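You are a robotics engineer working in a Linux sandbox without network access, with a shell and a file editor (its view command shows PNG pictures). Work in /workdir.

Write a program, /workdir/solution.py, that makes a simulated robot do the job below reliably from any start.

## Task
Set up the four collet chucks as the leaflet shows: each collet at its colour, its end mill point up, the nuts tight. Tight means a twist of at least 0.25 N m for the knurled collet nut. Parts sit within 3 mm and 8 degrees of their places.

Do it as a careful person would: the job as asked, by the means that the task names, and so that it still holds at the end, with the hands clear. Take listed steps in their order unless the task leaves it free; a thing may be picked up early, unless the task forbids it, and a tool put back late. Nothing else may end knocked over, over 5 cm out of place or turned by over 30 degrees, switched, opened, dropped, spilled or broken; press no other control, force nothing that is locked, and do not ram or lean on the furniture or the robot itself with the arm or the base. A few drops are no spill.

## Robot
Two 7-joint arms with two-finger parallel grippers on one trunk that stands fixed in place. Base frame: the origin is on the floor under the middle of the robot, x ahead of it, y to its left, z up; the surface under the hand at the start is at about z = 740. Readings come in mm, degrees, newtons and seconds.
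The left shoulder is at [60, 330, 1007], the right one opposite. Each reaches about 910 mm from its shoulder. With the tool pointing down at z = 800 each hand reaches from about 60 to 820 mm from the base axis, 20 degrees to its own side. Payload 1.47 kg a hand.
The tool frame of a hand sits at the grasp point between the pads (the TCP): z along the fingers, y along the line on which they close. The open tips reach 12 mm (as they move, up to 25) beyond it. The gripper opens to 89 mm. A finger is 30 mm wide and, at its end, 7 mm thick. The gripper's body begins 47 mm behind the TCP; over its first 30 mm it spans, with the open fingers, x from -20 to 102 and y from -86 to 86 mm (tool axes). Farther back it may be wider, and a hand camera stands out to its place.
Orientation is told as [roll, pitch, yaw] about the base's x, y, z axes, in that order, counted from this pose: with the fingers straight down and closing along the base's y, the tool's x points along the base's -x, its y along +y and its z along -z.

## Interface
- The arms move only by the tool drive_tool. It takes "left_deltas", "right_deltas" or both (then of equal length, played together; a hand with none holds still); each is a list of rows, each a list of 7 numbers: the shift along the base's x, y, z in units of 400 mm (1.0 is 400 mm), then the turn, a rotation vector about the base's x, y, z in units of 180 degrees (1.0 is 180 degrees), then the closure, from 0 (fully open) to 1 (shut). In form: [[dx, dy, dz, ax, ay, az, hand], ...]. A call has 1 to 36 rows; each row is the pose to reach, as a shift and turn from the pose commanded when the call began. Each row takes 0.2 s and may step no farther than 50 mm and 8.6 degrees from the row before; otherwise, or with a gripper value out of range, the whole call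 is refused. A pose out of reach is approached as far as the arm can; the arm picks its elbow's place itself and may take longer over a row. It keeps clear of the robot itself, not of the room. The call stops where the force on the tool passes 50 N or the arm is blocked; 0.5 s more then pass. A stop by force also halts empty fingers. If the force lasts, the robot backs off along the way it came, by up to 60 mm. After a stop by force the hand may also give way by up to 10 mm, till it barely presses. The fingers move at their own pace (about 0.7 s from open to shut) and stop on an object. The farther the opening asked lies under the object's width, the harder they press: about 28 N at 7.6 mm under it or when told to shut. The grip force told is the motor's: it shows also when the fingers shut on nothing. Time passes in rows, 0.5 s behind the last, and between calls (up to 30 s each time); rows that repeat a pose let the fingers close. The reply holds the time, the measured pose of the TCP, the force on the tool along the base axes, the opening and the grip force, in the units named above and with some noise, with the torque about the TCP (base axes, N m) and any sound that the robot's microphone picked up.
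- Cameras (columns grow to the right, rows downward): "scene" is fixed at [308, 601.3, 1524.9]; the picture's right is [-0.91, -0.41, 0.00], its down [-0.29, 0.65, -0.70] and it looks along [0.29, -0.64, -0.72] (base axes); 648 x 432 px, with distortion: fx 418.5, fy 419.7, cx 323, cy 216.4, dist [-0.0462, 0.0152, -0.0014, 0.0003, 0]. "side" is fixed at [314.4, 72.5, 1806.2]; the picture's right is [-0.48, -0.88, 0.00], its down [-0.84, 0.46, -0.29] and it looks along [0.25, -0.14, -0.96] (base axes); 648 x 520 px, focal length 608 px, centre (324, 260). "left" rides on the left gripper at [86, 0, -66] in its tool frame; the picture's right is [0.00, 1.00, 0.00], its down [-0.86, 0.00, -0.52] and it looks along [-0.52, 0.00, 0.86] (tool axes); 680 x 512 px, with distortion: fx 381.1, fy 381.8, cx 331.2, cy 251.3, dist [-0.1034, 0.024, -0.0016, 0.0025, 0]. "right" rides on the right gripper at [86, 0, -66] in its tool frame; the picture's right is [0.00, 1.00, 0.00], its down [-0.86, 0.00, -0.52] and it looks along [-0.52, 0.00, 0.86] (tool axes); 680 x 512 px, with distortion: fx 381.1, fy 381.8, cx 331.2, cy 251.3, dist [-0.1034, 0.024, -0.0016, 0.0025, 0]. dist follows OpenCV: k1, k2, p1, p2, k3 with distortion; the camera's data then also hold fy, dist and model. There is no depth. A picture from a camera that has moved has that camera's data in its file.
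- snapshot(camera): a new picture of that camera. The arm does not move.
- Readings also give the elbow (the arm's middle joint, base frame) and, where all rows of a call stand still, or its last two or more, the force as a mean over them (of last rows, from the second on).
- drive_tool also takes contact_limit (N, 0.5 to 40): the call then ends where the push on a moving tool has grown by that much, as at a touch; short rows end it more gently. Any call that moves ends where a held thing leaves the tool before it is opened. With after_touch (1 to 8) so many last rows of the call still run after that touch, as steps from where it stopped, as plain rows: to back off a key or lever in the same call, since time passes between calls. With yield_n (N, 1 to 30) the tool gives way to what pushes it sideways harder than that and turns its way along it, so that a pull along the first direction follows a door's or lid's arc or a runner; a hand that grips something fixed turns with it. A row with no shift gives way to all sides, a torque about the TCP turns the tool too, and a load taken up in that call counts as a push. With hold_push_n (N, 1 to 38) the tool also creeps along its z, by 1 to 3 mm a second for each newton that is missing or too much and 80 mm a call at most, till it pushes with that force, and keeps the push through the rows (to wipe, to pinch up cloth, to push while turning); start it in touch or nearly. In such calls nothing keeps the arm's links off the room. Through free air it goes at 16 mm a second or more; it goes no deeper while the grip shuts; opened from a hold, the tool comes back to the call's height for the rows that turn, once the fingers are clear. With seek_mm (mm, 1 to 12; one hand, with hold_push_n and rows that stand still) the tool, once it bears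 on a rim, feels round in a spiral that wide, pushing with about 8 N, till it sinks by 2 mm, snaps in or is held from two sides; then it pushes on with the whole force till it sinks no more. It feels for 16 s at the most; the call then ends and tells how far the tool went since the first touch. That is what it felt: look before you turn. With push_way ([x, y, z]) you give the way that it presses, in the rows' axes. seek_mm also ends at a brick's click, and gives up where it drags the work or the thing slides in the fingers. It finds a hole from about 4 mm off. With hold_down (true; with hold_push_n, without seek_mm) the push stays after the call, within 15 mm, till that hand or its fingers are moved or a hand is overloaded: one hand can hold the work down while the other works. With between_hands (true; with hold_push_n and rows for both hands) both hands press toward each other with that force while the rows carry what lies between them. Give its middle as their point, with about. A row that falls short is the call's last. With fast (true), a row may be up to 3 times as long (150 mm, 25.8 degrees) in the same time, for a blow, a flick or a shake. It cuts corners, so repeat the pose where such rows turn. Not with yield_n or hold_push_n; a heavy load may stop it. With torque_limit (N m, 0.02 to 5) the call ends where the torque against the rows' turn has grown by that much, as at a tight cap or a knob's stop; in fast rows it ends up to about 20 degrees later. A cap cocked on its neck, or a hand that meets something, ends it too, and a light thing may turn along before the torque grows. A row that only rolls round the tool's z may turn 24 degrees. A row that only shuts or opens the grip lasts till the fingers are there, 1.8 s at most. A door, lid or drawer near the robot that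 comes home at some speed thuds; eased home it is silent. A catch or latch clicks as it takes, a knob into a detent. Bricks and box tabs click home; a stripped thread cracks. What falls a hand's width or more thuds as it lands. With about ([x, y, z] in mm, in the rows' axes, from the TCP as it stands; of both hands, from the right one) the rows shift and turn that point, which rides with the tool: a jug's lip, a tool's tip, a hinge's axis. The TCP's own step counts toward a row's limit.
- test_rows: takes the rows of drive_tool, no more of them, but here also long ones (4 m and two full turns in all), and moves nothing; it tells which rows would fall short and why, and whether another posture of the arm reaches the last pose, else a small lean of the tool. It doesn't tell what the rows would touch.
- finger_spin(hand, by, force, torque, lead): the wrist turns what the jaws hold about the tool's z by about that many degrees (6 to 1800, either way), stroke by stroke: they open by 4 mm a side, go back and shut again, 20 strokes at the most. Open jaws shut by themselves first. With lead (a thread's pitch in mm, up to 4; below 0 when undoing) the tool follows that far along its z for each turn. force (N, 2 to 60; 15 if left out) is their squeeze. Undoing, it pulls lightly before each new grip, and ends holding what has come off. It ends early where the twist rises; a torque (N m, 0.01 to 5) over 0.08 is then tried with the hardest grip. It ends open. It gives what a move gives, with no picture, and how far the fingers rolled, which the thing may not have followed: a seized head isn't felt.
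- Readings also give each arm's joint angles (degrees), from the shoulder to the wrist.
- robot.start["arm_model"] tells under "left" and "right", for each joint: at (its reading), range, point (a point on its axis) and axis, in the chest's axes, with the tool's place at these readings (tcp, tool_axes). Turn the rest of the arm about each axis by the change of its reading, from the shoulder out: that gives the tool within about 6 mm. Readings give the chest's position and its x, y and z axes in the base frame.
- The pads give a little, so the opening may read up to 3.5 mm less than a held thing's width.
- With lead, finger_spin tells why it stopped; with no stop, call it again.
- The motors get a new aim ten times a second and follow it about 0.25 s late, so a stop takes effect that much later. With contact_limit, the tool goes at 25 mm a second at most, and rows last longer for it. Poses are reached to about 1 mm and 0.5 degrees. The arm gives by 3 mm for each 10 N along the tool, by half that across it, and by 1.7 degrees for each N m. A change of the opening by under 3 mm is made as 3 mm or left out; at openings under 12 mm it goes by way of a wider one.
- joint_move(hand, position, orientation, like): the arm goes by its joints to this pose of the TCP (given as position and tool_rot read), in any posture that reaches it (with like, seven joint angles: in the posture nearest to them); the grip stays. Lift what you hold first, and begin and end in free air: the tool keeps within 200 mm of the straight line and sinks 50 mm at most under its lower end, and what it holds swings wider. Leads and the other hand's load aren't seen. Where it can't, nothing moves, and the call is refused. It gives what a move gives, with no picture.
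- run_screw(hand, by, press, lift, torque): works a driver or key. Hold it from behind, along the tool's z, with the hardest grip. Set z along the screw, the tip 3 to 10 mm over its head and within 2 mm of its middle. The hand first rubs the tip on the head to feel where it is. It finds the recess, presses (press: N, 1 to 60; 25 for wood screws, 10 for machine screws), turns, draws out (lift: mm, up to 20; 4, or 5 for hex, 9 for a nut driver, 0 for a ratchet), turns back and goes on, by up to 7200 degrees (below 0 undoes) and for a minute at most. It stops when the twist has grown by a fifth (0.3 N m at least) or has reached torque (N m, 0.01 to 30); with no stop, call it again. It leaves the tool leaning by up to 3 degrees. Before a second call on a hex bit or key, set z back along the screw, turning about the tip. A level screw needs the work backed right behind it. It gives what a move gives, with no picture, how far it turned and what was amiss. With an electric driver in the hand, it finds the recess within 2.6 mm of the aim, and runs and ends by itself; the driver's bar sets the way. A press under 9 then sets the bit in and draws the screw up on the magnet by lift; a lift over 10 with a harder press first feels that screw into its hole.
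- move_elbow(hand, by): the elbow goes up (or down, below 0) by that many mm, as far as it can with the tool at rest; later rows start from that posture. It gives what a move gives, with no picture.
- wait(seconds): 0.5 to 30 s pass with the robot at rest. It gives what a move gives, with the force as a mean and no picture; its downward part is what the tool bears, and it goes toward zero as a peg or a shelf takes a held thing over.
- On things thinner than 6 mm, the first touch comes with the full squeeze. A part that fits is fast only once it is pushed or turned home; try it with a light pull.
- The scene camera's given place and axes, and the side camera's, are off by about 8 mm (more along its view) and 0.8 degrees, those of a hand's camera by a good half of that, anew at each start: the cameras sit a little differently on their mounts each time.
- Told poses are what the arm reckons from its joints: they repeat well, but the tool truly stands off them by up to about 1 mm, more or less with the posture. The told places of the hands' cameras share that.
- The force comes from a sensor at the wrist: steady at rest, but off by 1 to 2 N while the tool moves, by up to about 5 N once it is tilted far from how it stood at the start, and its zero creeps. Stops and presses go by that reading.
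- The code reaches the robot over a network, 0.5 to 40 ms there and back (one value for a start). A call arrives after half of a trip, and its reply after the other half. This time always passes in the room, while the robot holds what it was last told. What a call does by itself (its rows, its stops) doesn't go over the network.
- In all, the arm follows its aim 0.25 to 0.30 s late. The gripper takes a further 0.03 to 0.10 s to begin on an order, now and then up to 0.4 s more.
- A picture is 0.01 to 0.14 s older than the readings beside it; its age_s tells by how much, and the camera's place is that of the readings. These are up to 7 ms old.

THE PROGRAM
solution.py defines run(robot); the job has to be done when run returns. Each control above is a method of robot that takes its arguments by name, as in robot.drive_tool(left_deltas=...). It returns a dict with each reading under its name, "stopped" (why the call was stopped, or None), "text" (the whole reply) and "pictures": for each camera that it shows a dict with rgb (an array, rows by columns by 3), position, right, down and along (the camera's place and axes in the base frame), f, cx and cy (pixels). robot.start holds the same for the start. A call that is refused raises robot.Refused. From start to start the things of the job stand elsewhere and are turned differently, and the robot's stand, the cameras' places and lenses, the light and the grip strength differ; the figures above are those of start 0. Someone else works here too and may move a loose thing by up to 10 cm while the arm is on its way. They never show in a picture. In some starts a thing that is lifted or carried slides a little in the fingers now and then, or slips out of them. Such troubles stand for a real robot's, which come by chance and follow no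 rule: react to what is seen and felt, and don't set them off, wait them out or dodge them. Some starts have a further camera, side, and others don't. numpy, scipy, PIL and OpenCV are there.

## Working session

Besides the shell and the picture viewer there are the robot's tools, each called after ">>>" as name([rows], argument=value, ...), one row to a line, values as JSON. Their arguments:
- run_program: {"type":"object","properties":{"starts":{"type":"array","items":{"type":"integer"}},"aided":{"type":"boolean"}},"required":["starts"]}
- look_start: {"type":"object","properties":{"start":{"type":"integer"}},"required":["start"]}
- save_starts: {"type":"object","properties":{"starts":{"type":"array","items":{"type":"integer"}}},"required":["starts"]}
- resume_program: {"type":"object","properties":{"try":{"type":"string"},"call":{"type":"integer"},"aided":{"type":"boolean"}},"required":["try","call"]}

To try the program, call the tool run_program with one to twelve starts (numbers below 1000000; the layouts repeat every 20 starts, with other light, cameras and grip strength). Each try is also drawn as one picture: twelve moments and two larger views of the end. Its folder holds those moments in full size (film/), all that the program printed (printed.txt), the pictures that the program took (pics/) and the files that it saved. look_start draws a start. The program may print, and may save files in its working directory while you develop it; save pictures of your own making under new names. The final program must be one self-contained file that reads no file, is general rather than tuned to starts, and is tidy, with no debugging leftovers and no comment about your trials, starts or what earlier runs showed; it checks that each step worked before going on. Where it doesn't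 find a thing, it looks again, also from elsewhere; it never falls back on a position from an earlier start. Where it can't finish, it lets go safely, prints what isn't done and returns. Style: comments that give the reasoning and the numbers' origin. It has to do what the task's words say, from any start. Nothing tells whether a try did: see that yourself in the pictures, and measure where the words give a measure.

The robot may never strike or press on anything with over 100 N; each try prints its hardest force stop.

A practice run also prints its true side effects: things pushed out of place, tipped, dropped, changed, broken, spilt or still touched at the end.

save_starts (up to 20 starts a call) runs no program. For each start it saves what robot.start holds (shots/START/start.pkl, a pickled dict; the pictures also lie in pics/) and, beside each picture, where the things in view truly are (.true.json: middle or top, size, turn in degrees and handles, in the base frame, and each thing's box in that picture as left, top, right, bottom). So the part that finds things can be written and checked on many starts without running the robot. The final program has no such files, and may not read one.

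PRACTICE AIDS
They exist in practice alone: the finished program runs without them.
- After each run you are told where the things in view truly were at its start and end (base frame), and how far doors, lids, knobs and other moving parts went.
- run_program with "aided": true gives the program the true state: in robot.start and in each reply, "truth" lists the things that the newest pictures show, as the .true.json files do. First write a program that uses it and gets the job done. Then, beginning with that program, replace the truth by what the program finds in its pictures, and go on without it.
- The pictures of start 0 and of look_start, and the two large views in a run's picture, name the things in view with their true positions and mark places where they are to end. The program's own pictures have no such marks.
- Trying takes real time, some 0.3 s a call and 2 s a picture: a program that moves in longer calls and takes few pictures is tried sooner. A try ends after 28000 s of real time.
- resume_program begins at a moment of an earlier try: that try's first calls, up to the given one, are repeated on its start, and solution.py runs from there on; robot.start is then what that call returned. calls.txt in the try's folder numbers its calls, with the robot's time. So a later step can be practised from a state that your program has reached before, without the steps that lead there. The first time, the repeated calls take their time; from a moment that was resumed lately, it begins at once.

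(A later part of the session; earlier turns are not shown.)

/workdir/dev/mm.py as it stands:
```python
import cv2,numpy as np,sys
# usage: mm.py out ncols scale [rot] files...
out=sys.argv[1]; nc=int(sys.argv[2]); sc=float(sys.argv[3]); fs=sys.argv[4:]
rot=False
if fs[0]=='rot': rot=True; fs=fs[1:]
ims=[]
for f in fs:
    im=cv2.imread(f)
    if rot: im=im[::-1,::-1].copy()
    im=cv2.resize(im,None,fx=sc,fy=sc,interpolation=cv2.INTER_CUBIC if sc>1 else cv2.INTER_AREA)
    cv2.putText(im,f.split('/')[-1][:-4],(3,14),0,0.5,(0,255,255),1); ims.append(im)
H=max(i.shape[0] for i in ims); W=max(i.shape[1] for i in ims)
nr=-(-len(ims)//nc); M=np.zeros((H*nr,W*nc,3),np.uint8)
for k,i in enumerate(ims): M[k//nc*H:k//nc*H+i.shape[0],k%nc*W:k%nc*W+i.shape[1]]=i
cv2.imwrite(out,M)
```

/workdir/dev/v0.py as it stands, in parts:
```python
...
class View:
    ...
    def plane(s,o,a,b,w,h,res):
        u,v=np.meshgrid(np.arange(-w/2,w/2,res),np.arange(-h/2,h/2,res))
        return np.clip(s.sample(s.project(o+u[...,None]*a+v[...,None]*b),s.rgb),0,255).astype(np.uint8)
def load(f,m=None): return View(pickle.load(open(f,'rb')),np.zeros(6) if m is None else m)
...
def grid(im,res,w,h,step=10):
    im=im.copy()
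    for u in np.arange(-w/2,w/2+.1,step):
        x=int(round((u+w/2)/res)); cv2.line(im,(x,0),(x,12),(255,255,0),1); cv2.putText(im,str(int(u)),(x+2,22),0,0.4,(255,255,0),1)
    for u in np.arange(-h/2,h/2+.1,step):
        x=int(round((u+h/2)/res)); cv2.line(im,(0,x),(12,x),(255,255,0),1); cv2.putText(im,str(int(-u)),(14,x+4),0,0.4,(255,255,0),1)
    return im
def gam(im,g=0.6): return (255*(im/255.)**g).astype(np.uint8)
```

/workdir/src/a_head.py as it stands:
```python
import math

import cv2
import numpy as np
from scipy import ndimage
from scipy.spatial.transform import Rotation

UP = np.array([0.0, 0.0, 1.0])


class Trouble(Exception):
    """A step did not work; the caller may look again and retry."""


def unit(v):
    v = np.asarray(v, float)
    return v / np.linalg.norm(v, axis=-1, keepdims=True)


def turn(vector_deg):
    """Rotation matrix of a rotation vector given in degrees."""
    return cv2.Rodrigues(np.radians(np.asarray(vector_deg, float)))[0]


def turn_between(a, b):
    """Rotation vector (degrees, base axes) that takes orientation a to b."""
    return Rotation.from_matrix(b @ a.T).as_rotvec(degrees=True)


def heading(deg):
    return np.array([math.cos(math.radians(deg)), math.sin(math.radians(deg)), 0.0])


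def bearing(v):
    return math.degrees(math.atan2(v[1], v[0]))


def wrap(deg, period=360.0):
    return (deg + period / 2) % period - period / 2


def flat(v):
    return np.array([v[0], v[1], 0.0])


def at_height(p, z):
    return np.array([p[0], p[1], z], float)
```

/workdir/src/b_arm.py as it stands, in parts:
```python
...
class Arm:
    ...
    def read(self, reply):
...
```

View /workdir/dev/v.png

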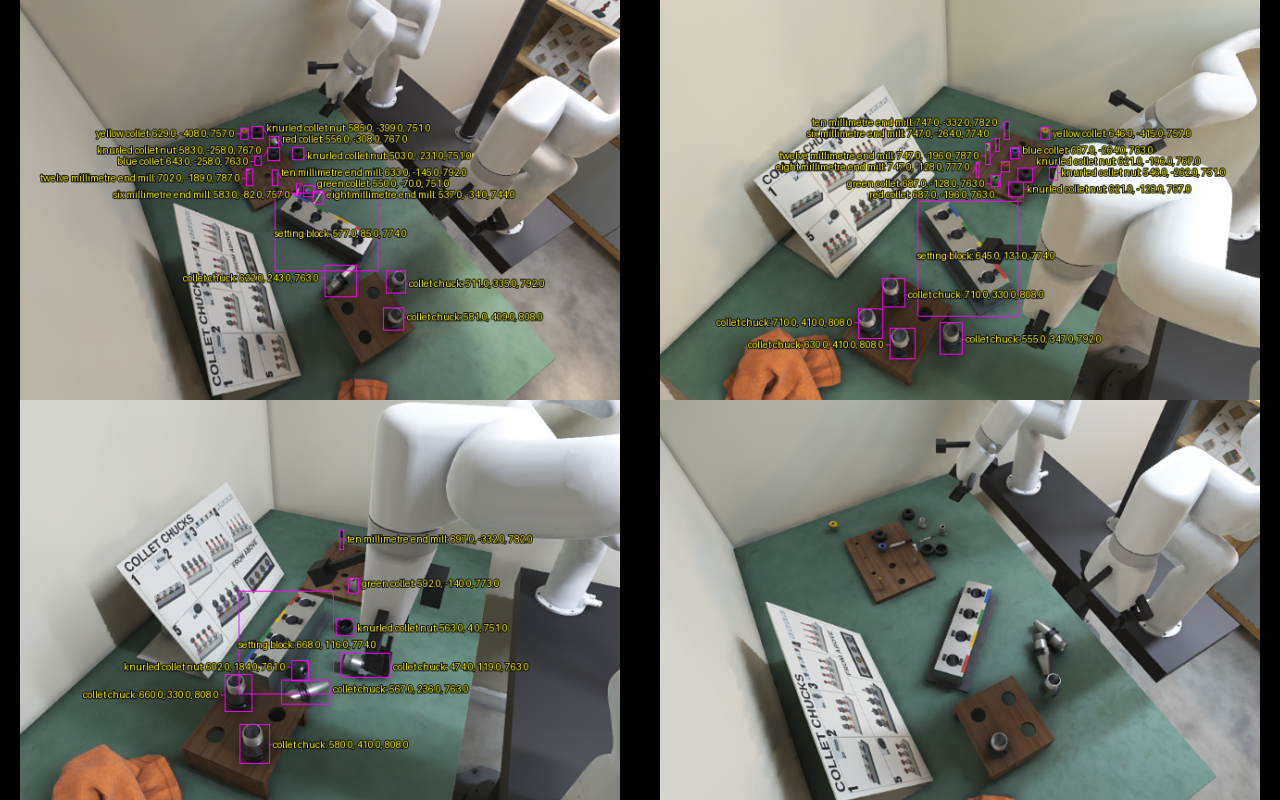

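```bash
cd /workdir && cat > dev/ex9.py <<'EOF'
exec(open('dev/v0.py').read())
ml=np.load('dev/mount16_left.npy'); mr=np.load('dev/mount16_right.npy')
X,Y=np.eye(3)[:2]
a=heading(87); b=heading(177); ims=[]
for f in ['left_o00','left_o04']:
    v=load(f'runs/007_start16/{f}.pkl',ml)
    ims.append(grid(v.plane(np.array([558.5,278.5,804.]),-a,b,220,220,0.3),0.3,220,220,20))
v=load('runs/009_start16/k0_held1.pkl',mr); p=v.pic
# side profile of the held collet and nut in the plane of the fingers
ims2=[]
for f,z in(('009_start16/k0_held1',0),('010_start16/n0_held1',0),('009_start16/m1_held1',0)):
    v=load(f'runs/{f}.pkl',mr); p=v.pic
    ims2.append(grid(gam(v.plane(p['tp']+p['tR'][:,2]*20,p['tR'][:,1],-p['tR'][:,2],122,122,0.25)),0.25,122,122,10))
A=np.hstack(ims); B=np.hstack(ims2); w=min(A.shape[1],B.shape[1])
cv2.imwrite('dev/v.png',np.vstack([A[:,:w],B[:,:w]])[:,:,::-1])
EOF
python3 dev/ex9.py; python3 dev/mm.py dev/m0.png 4 0.62 runs/013_start34/right_c{00,02,04,06,08}.png runs/013_start34/left_c{00,02}.png runs/013_start42/right_c{00,02,04,06,08}.png runs/013_start97/right_c{00,02,04,06}.png
```

```text
(no output)
```

View /workdir/dev/v.png

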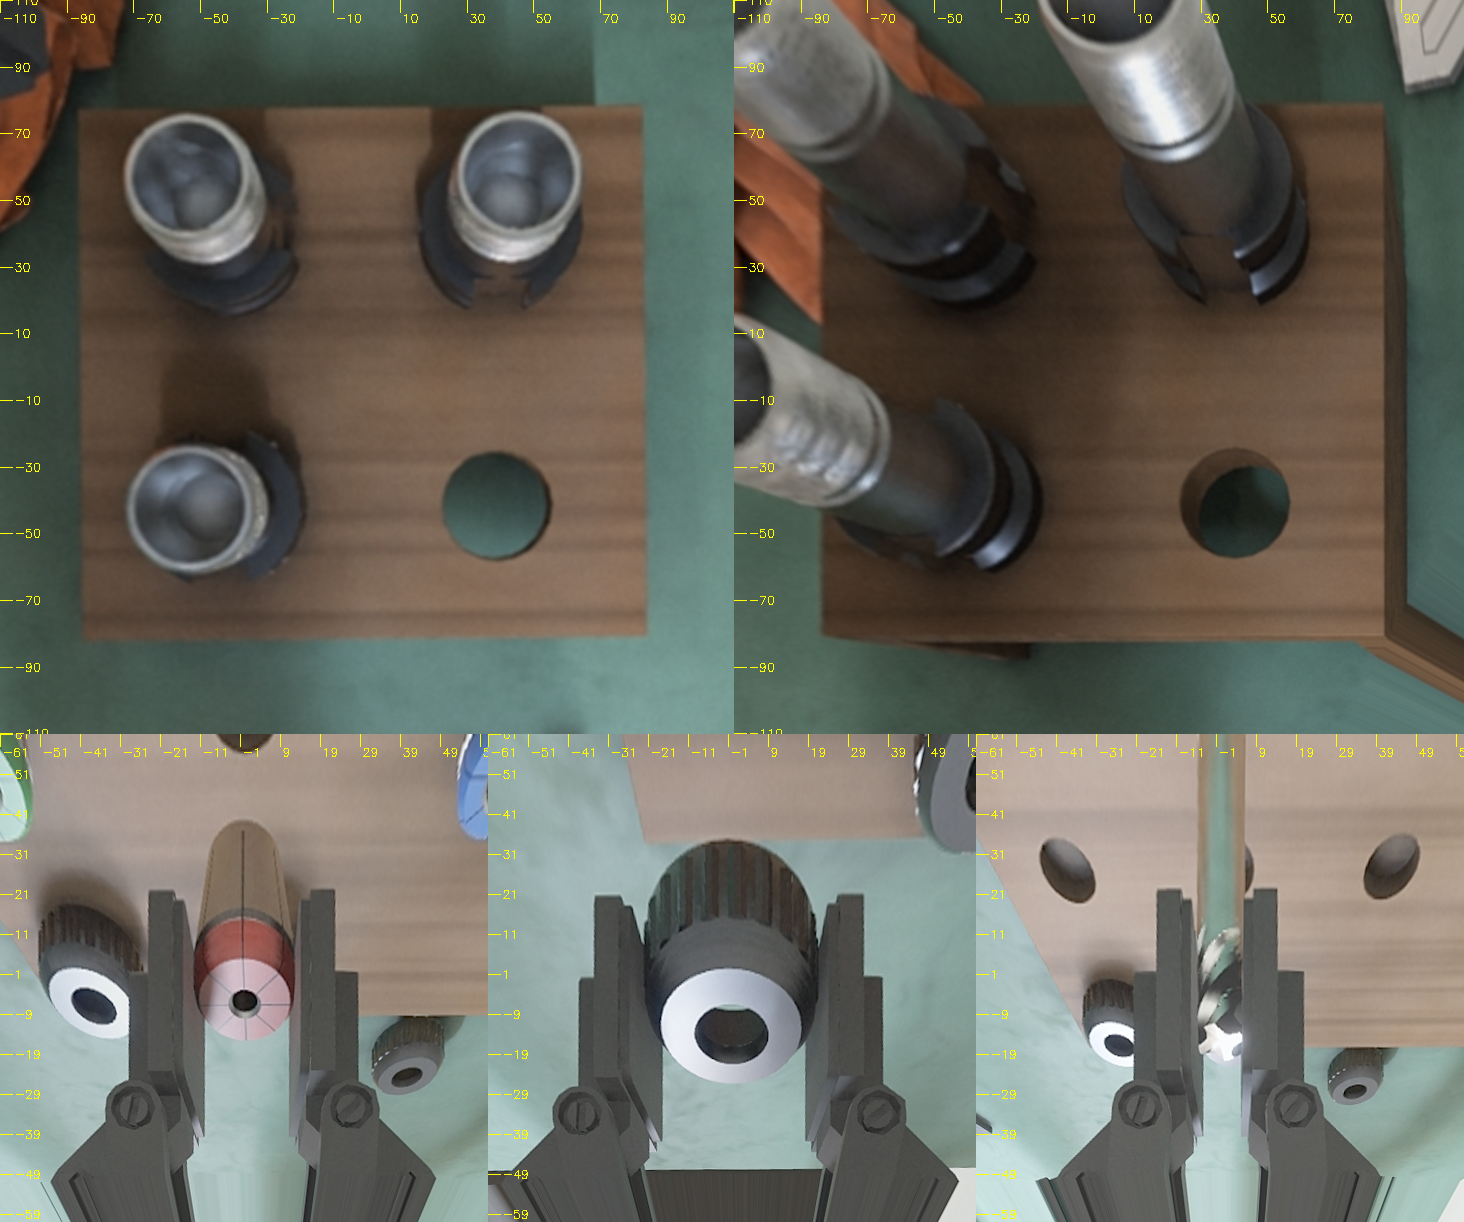

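View /workdir/dev/m0.png

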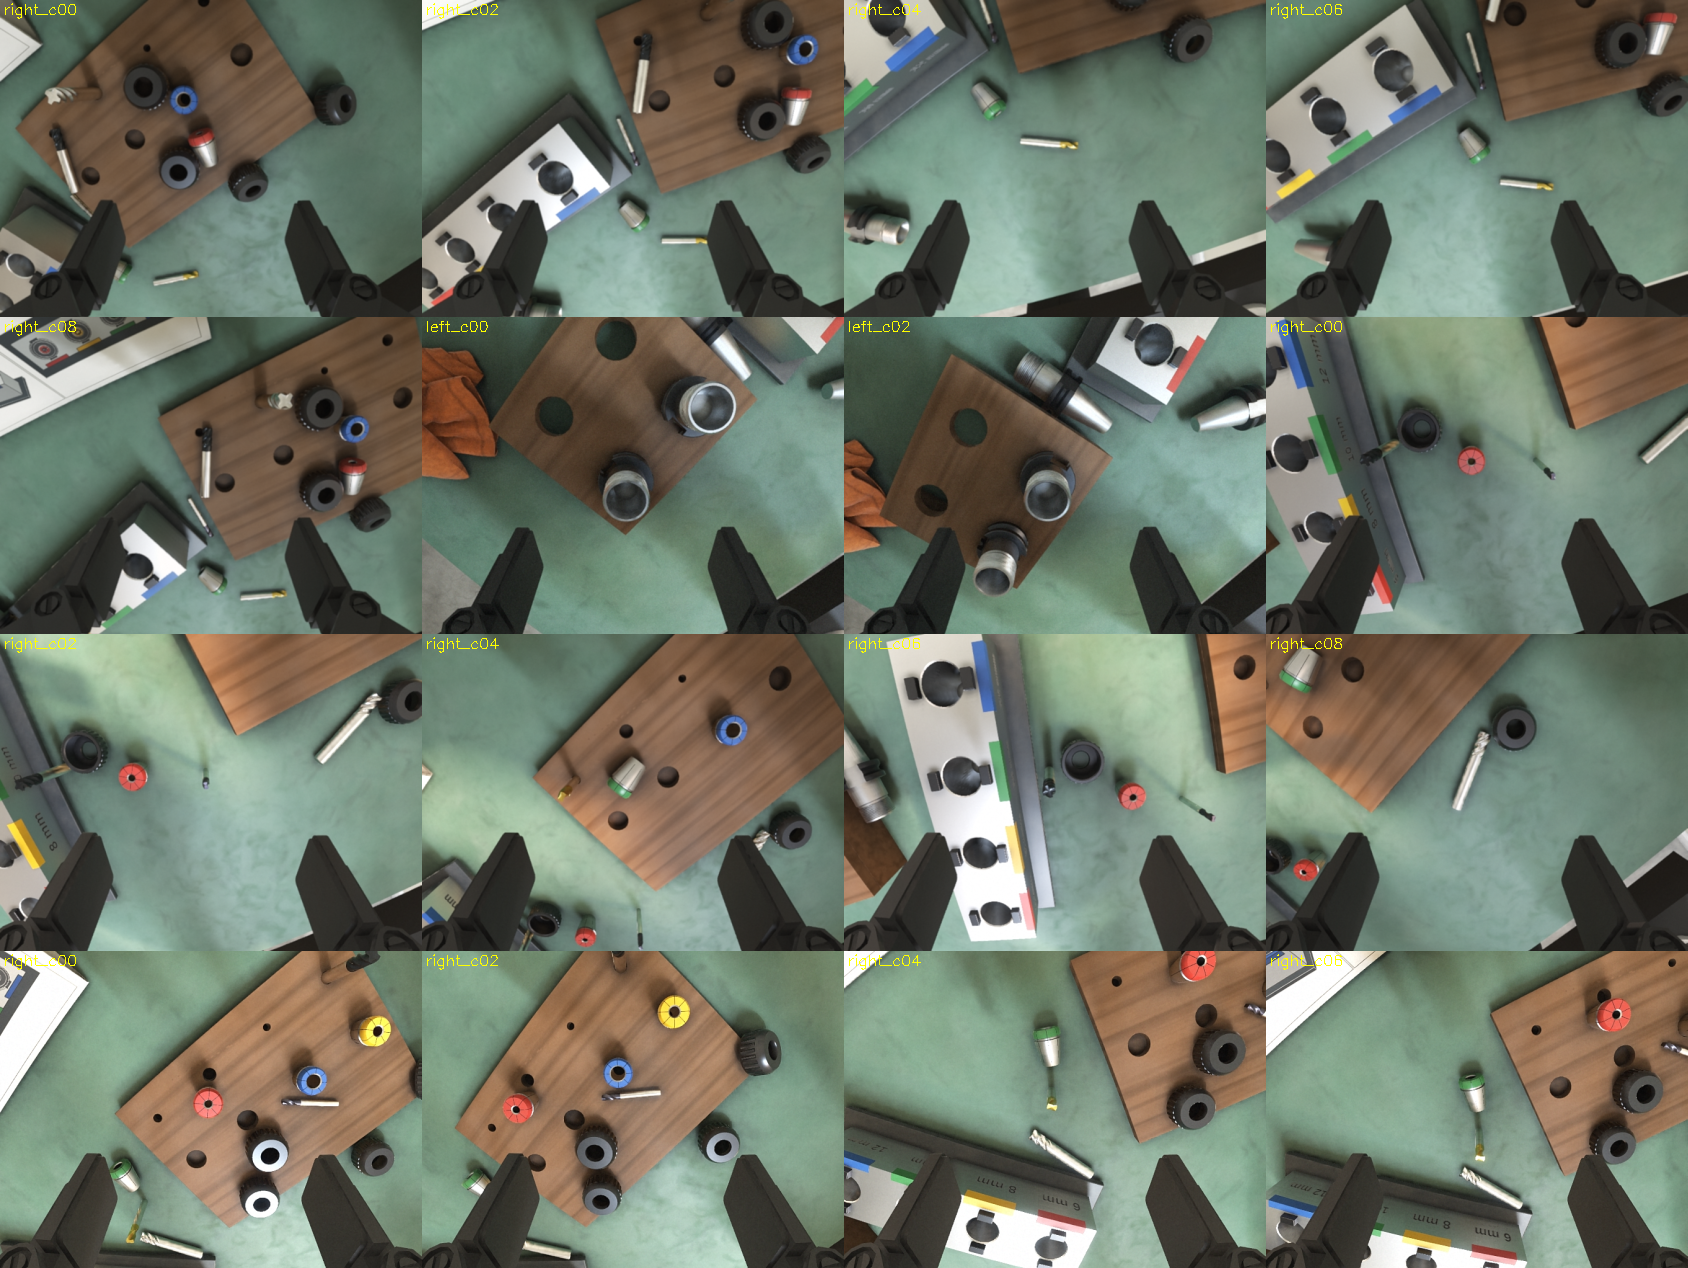

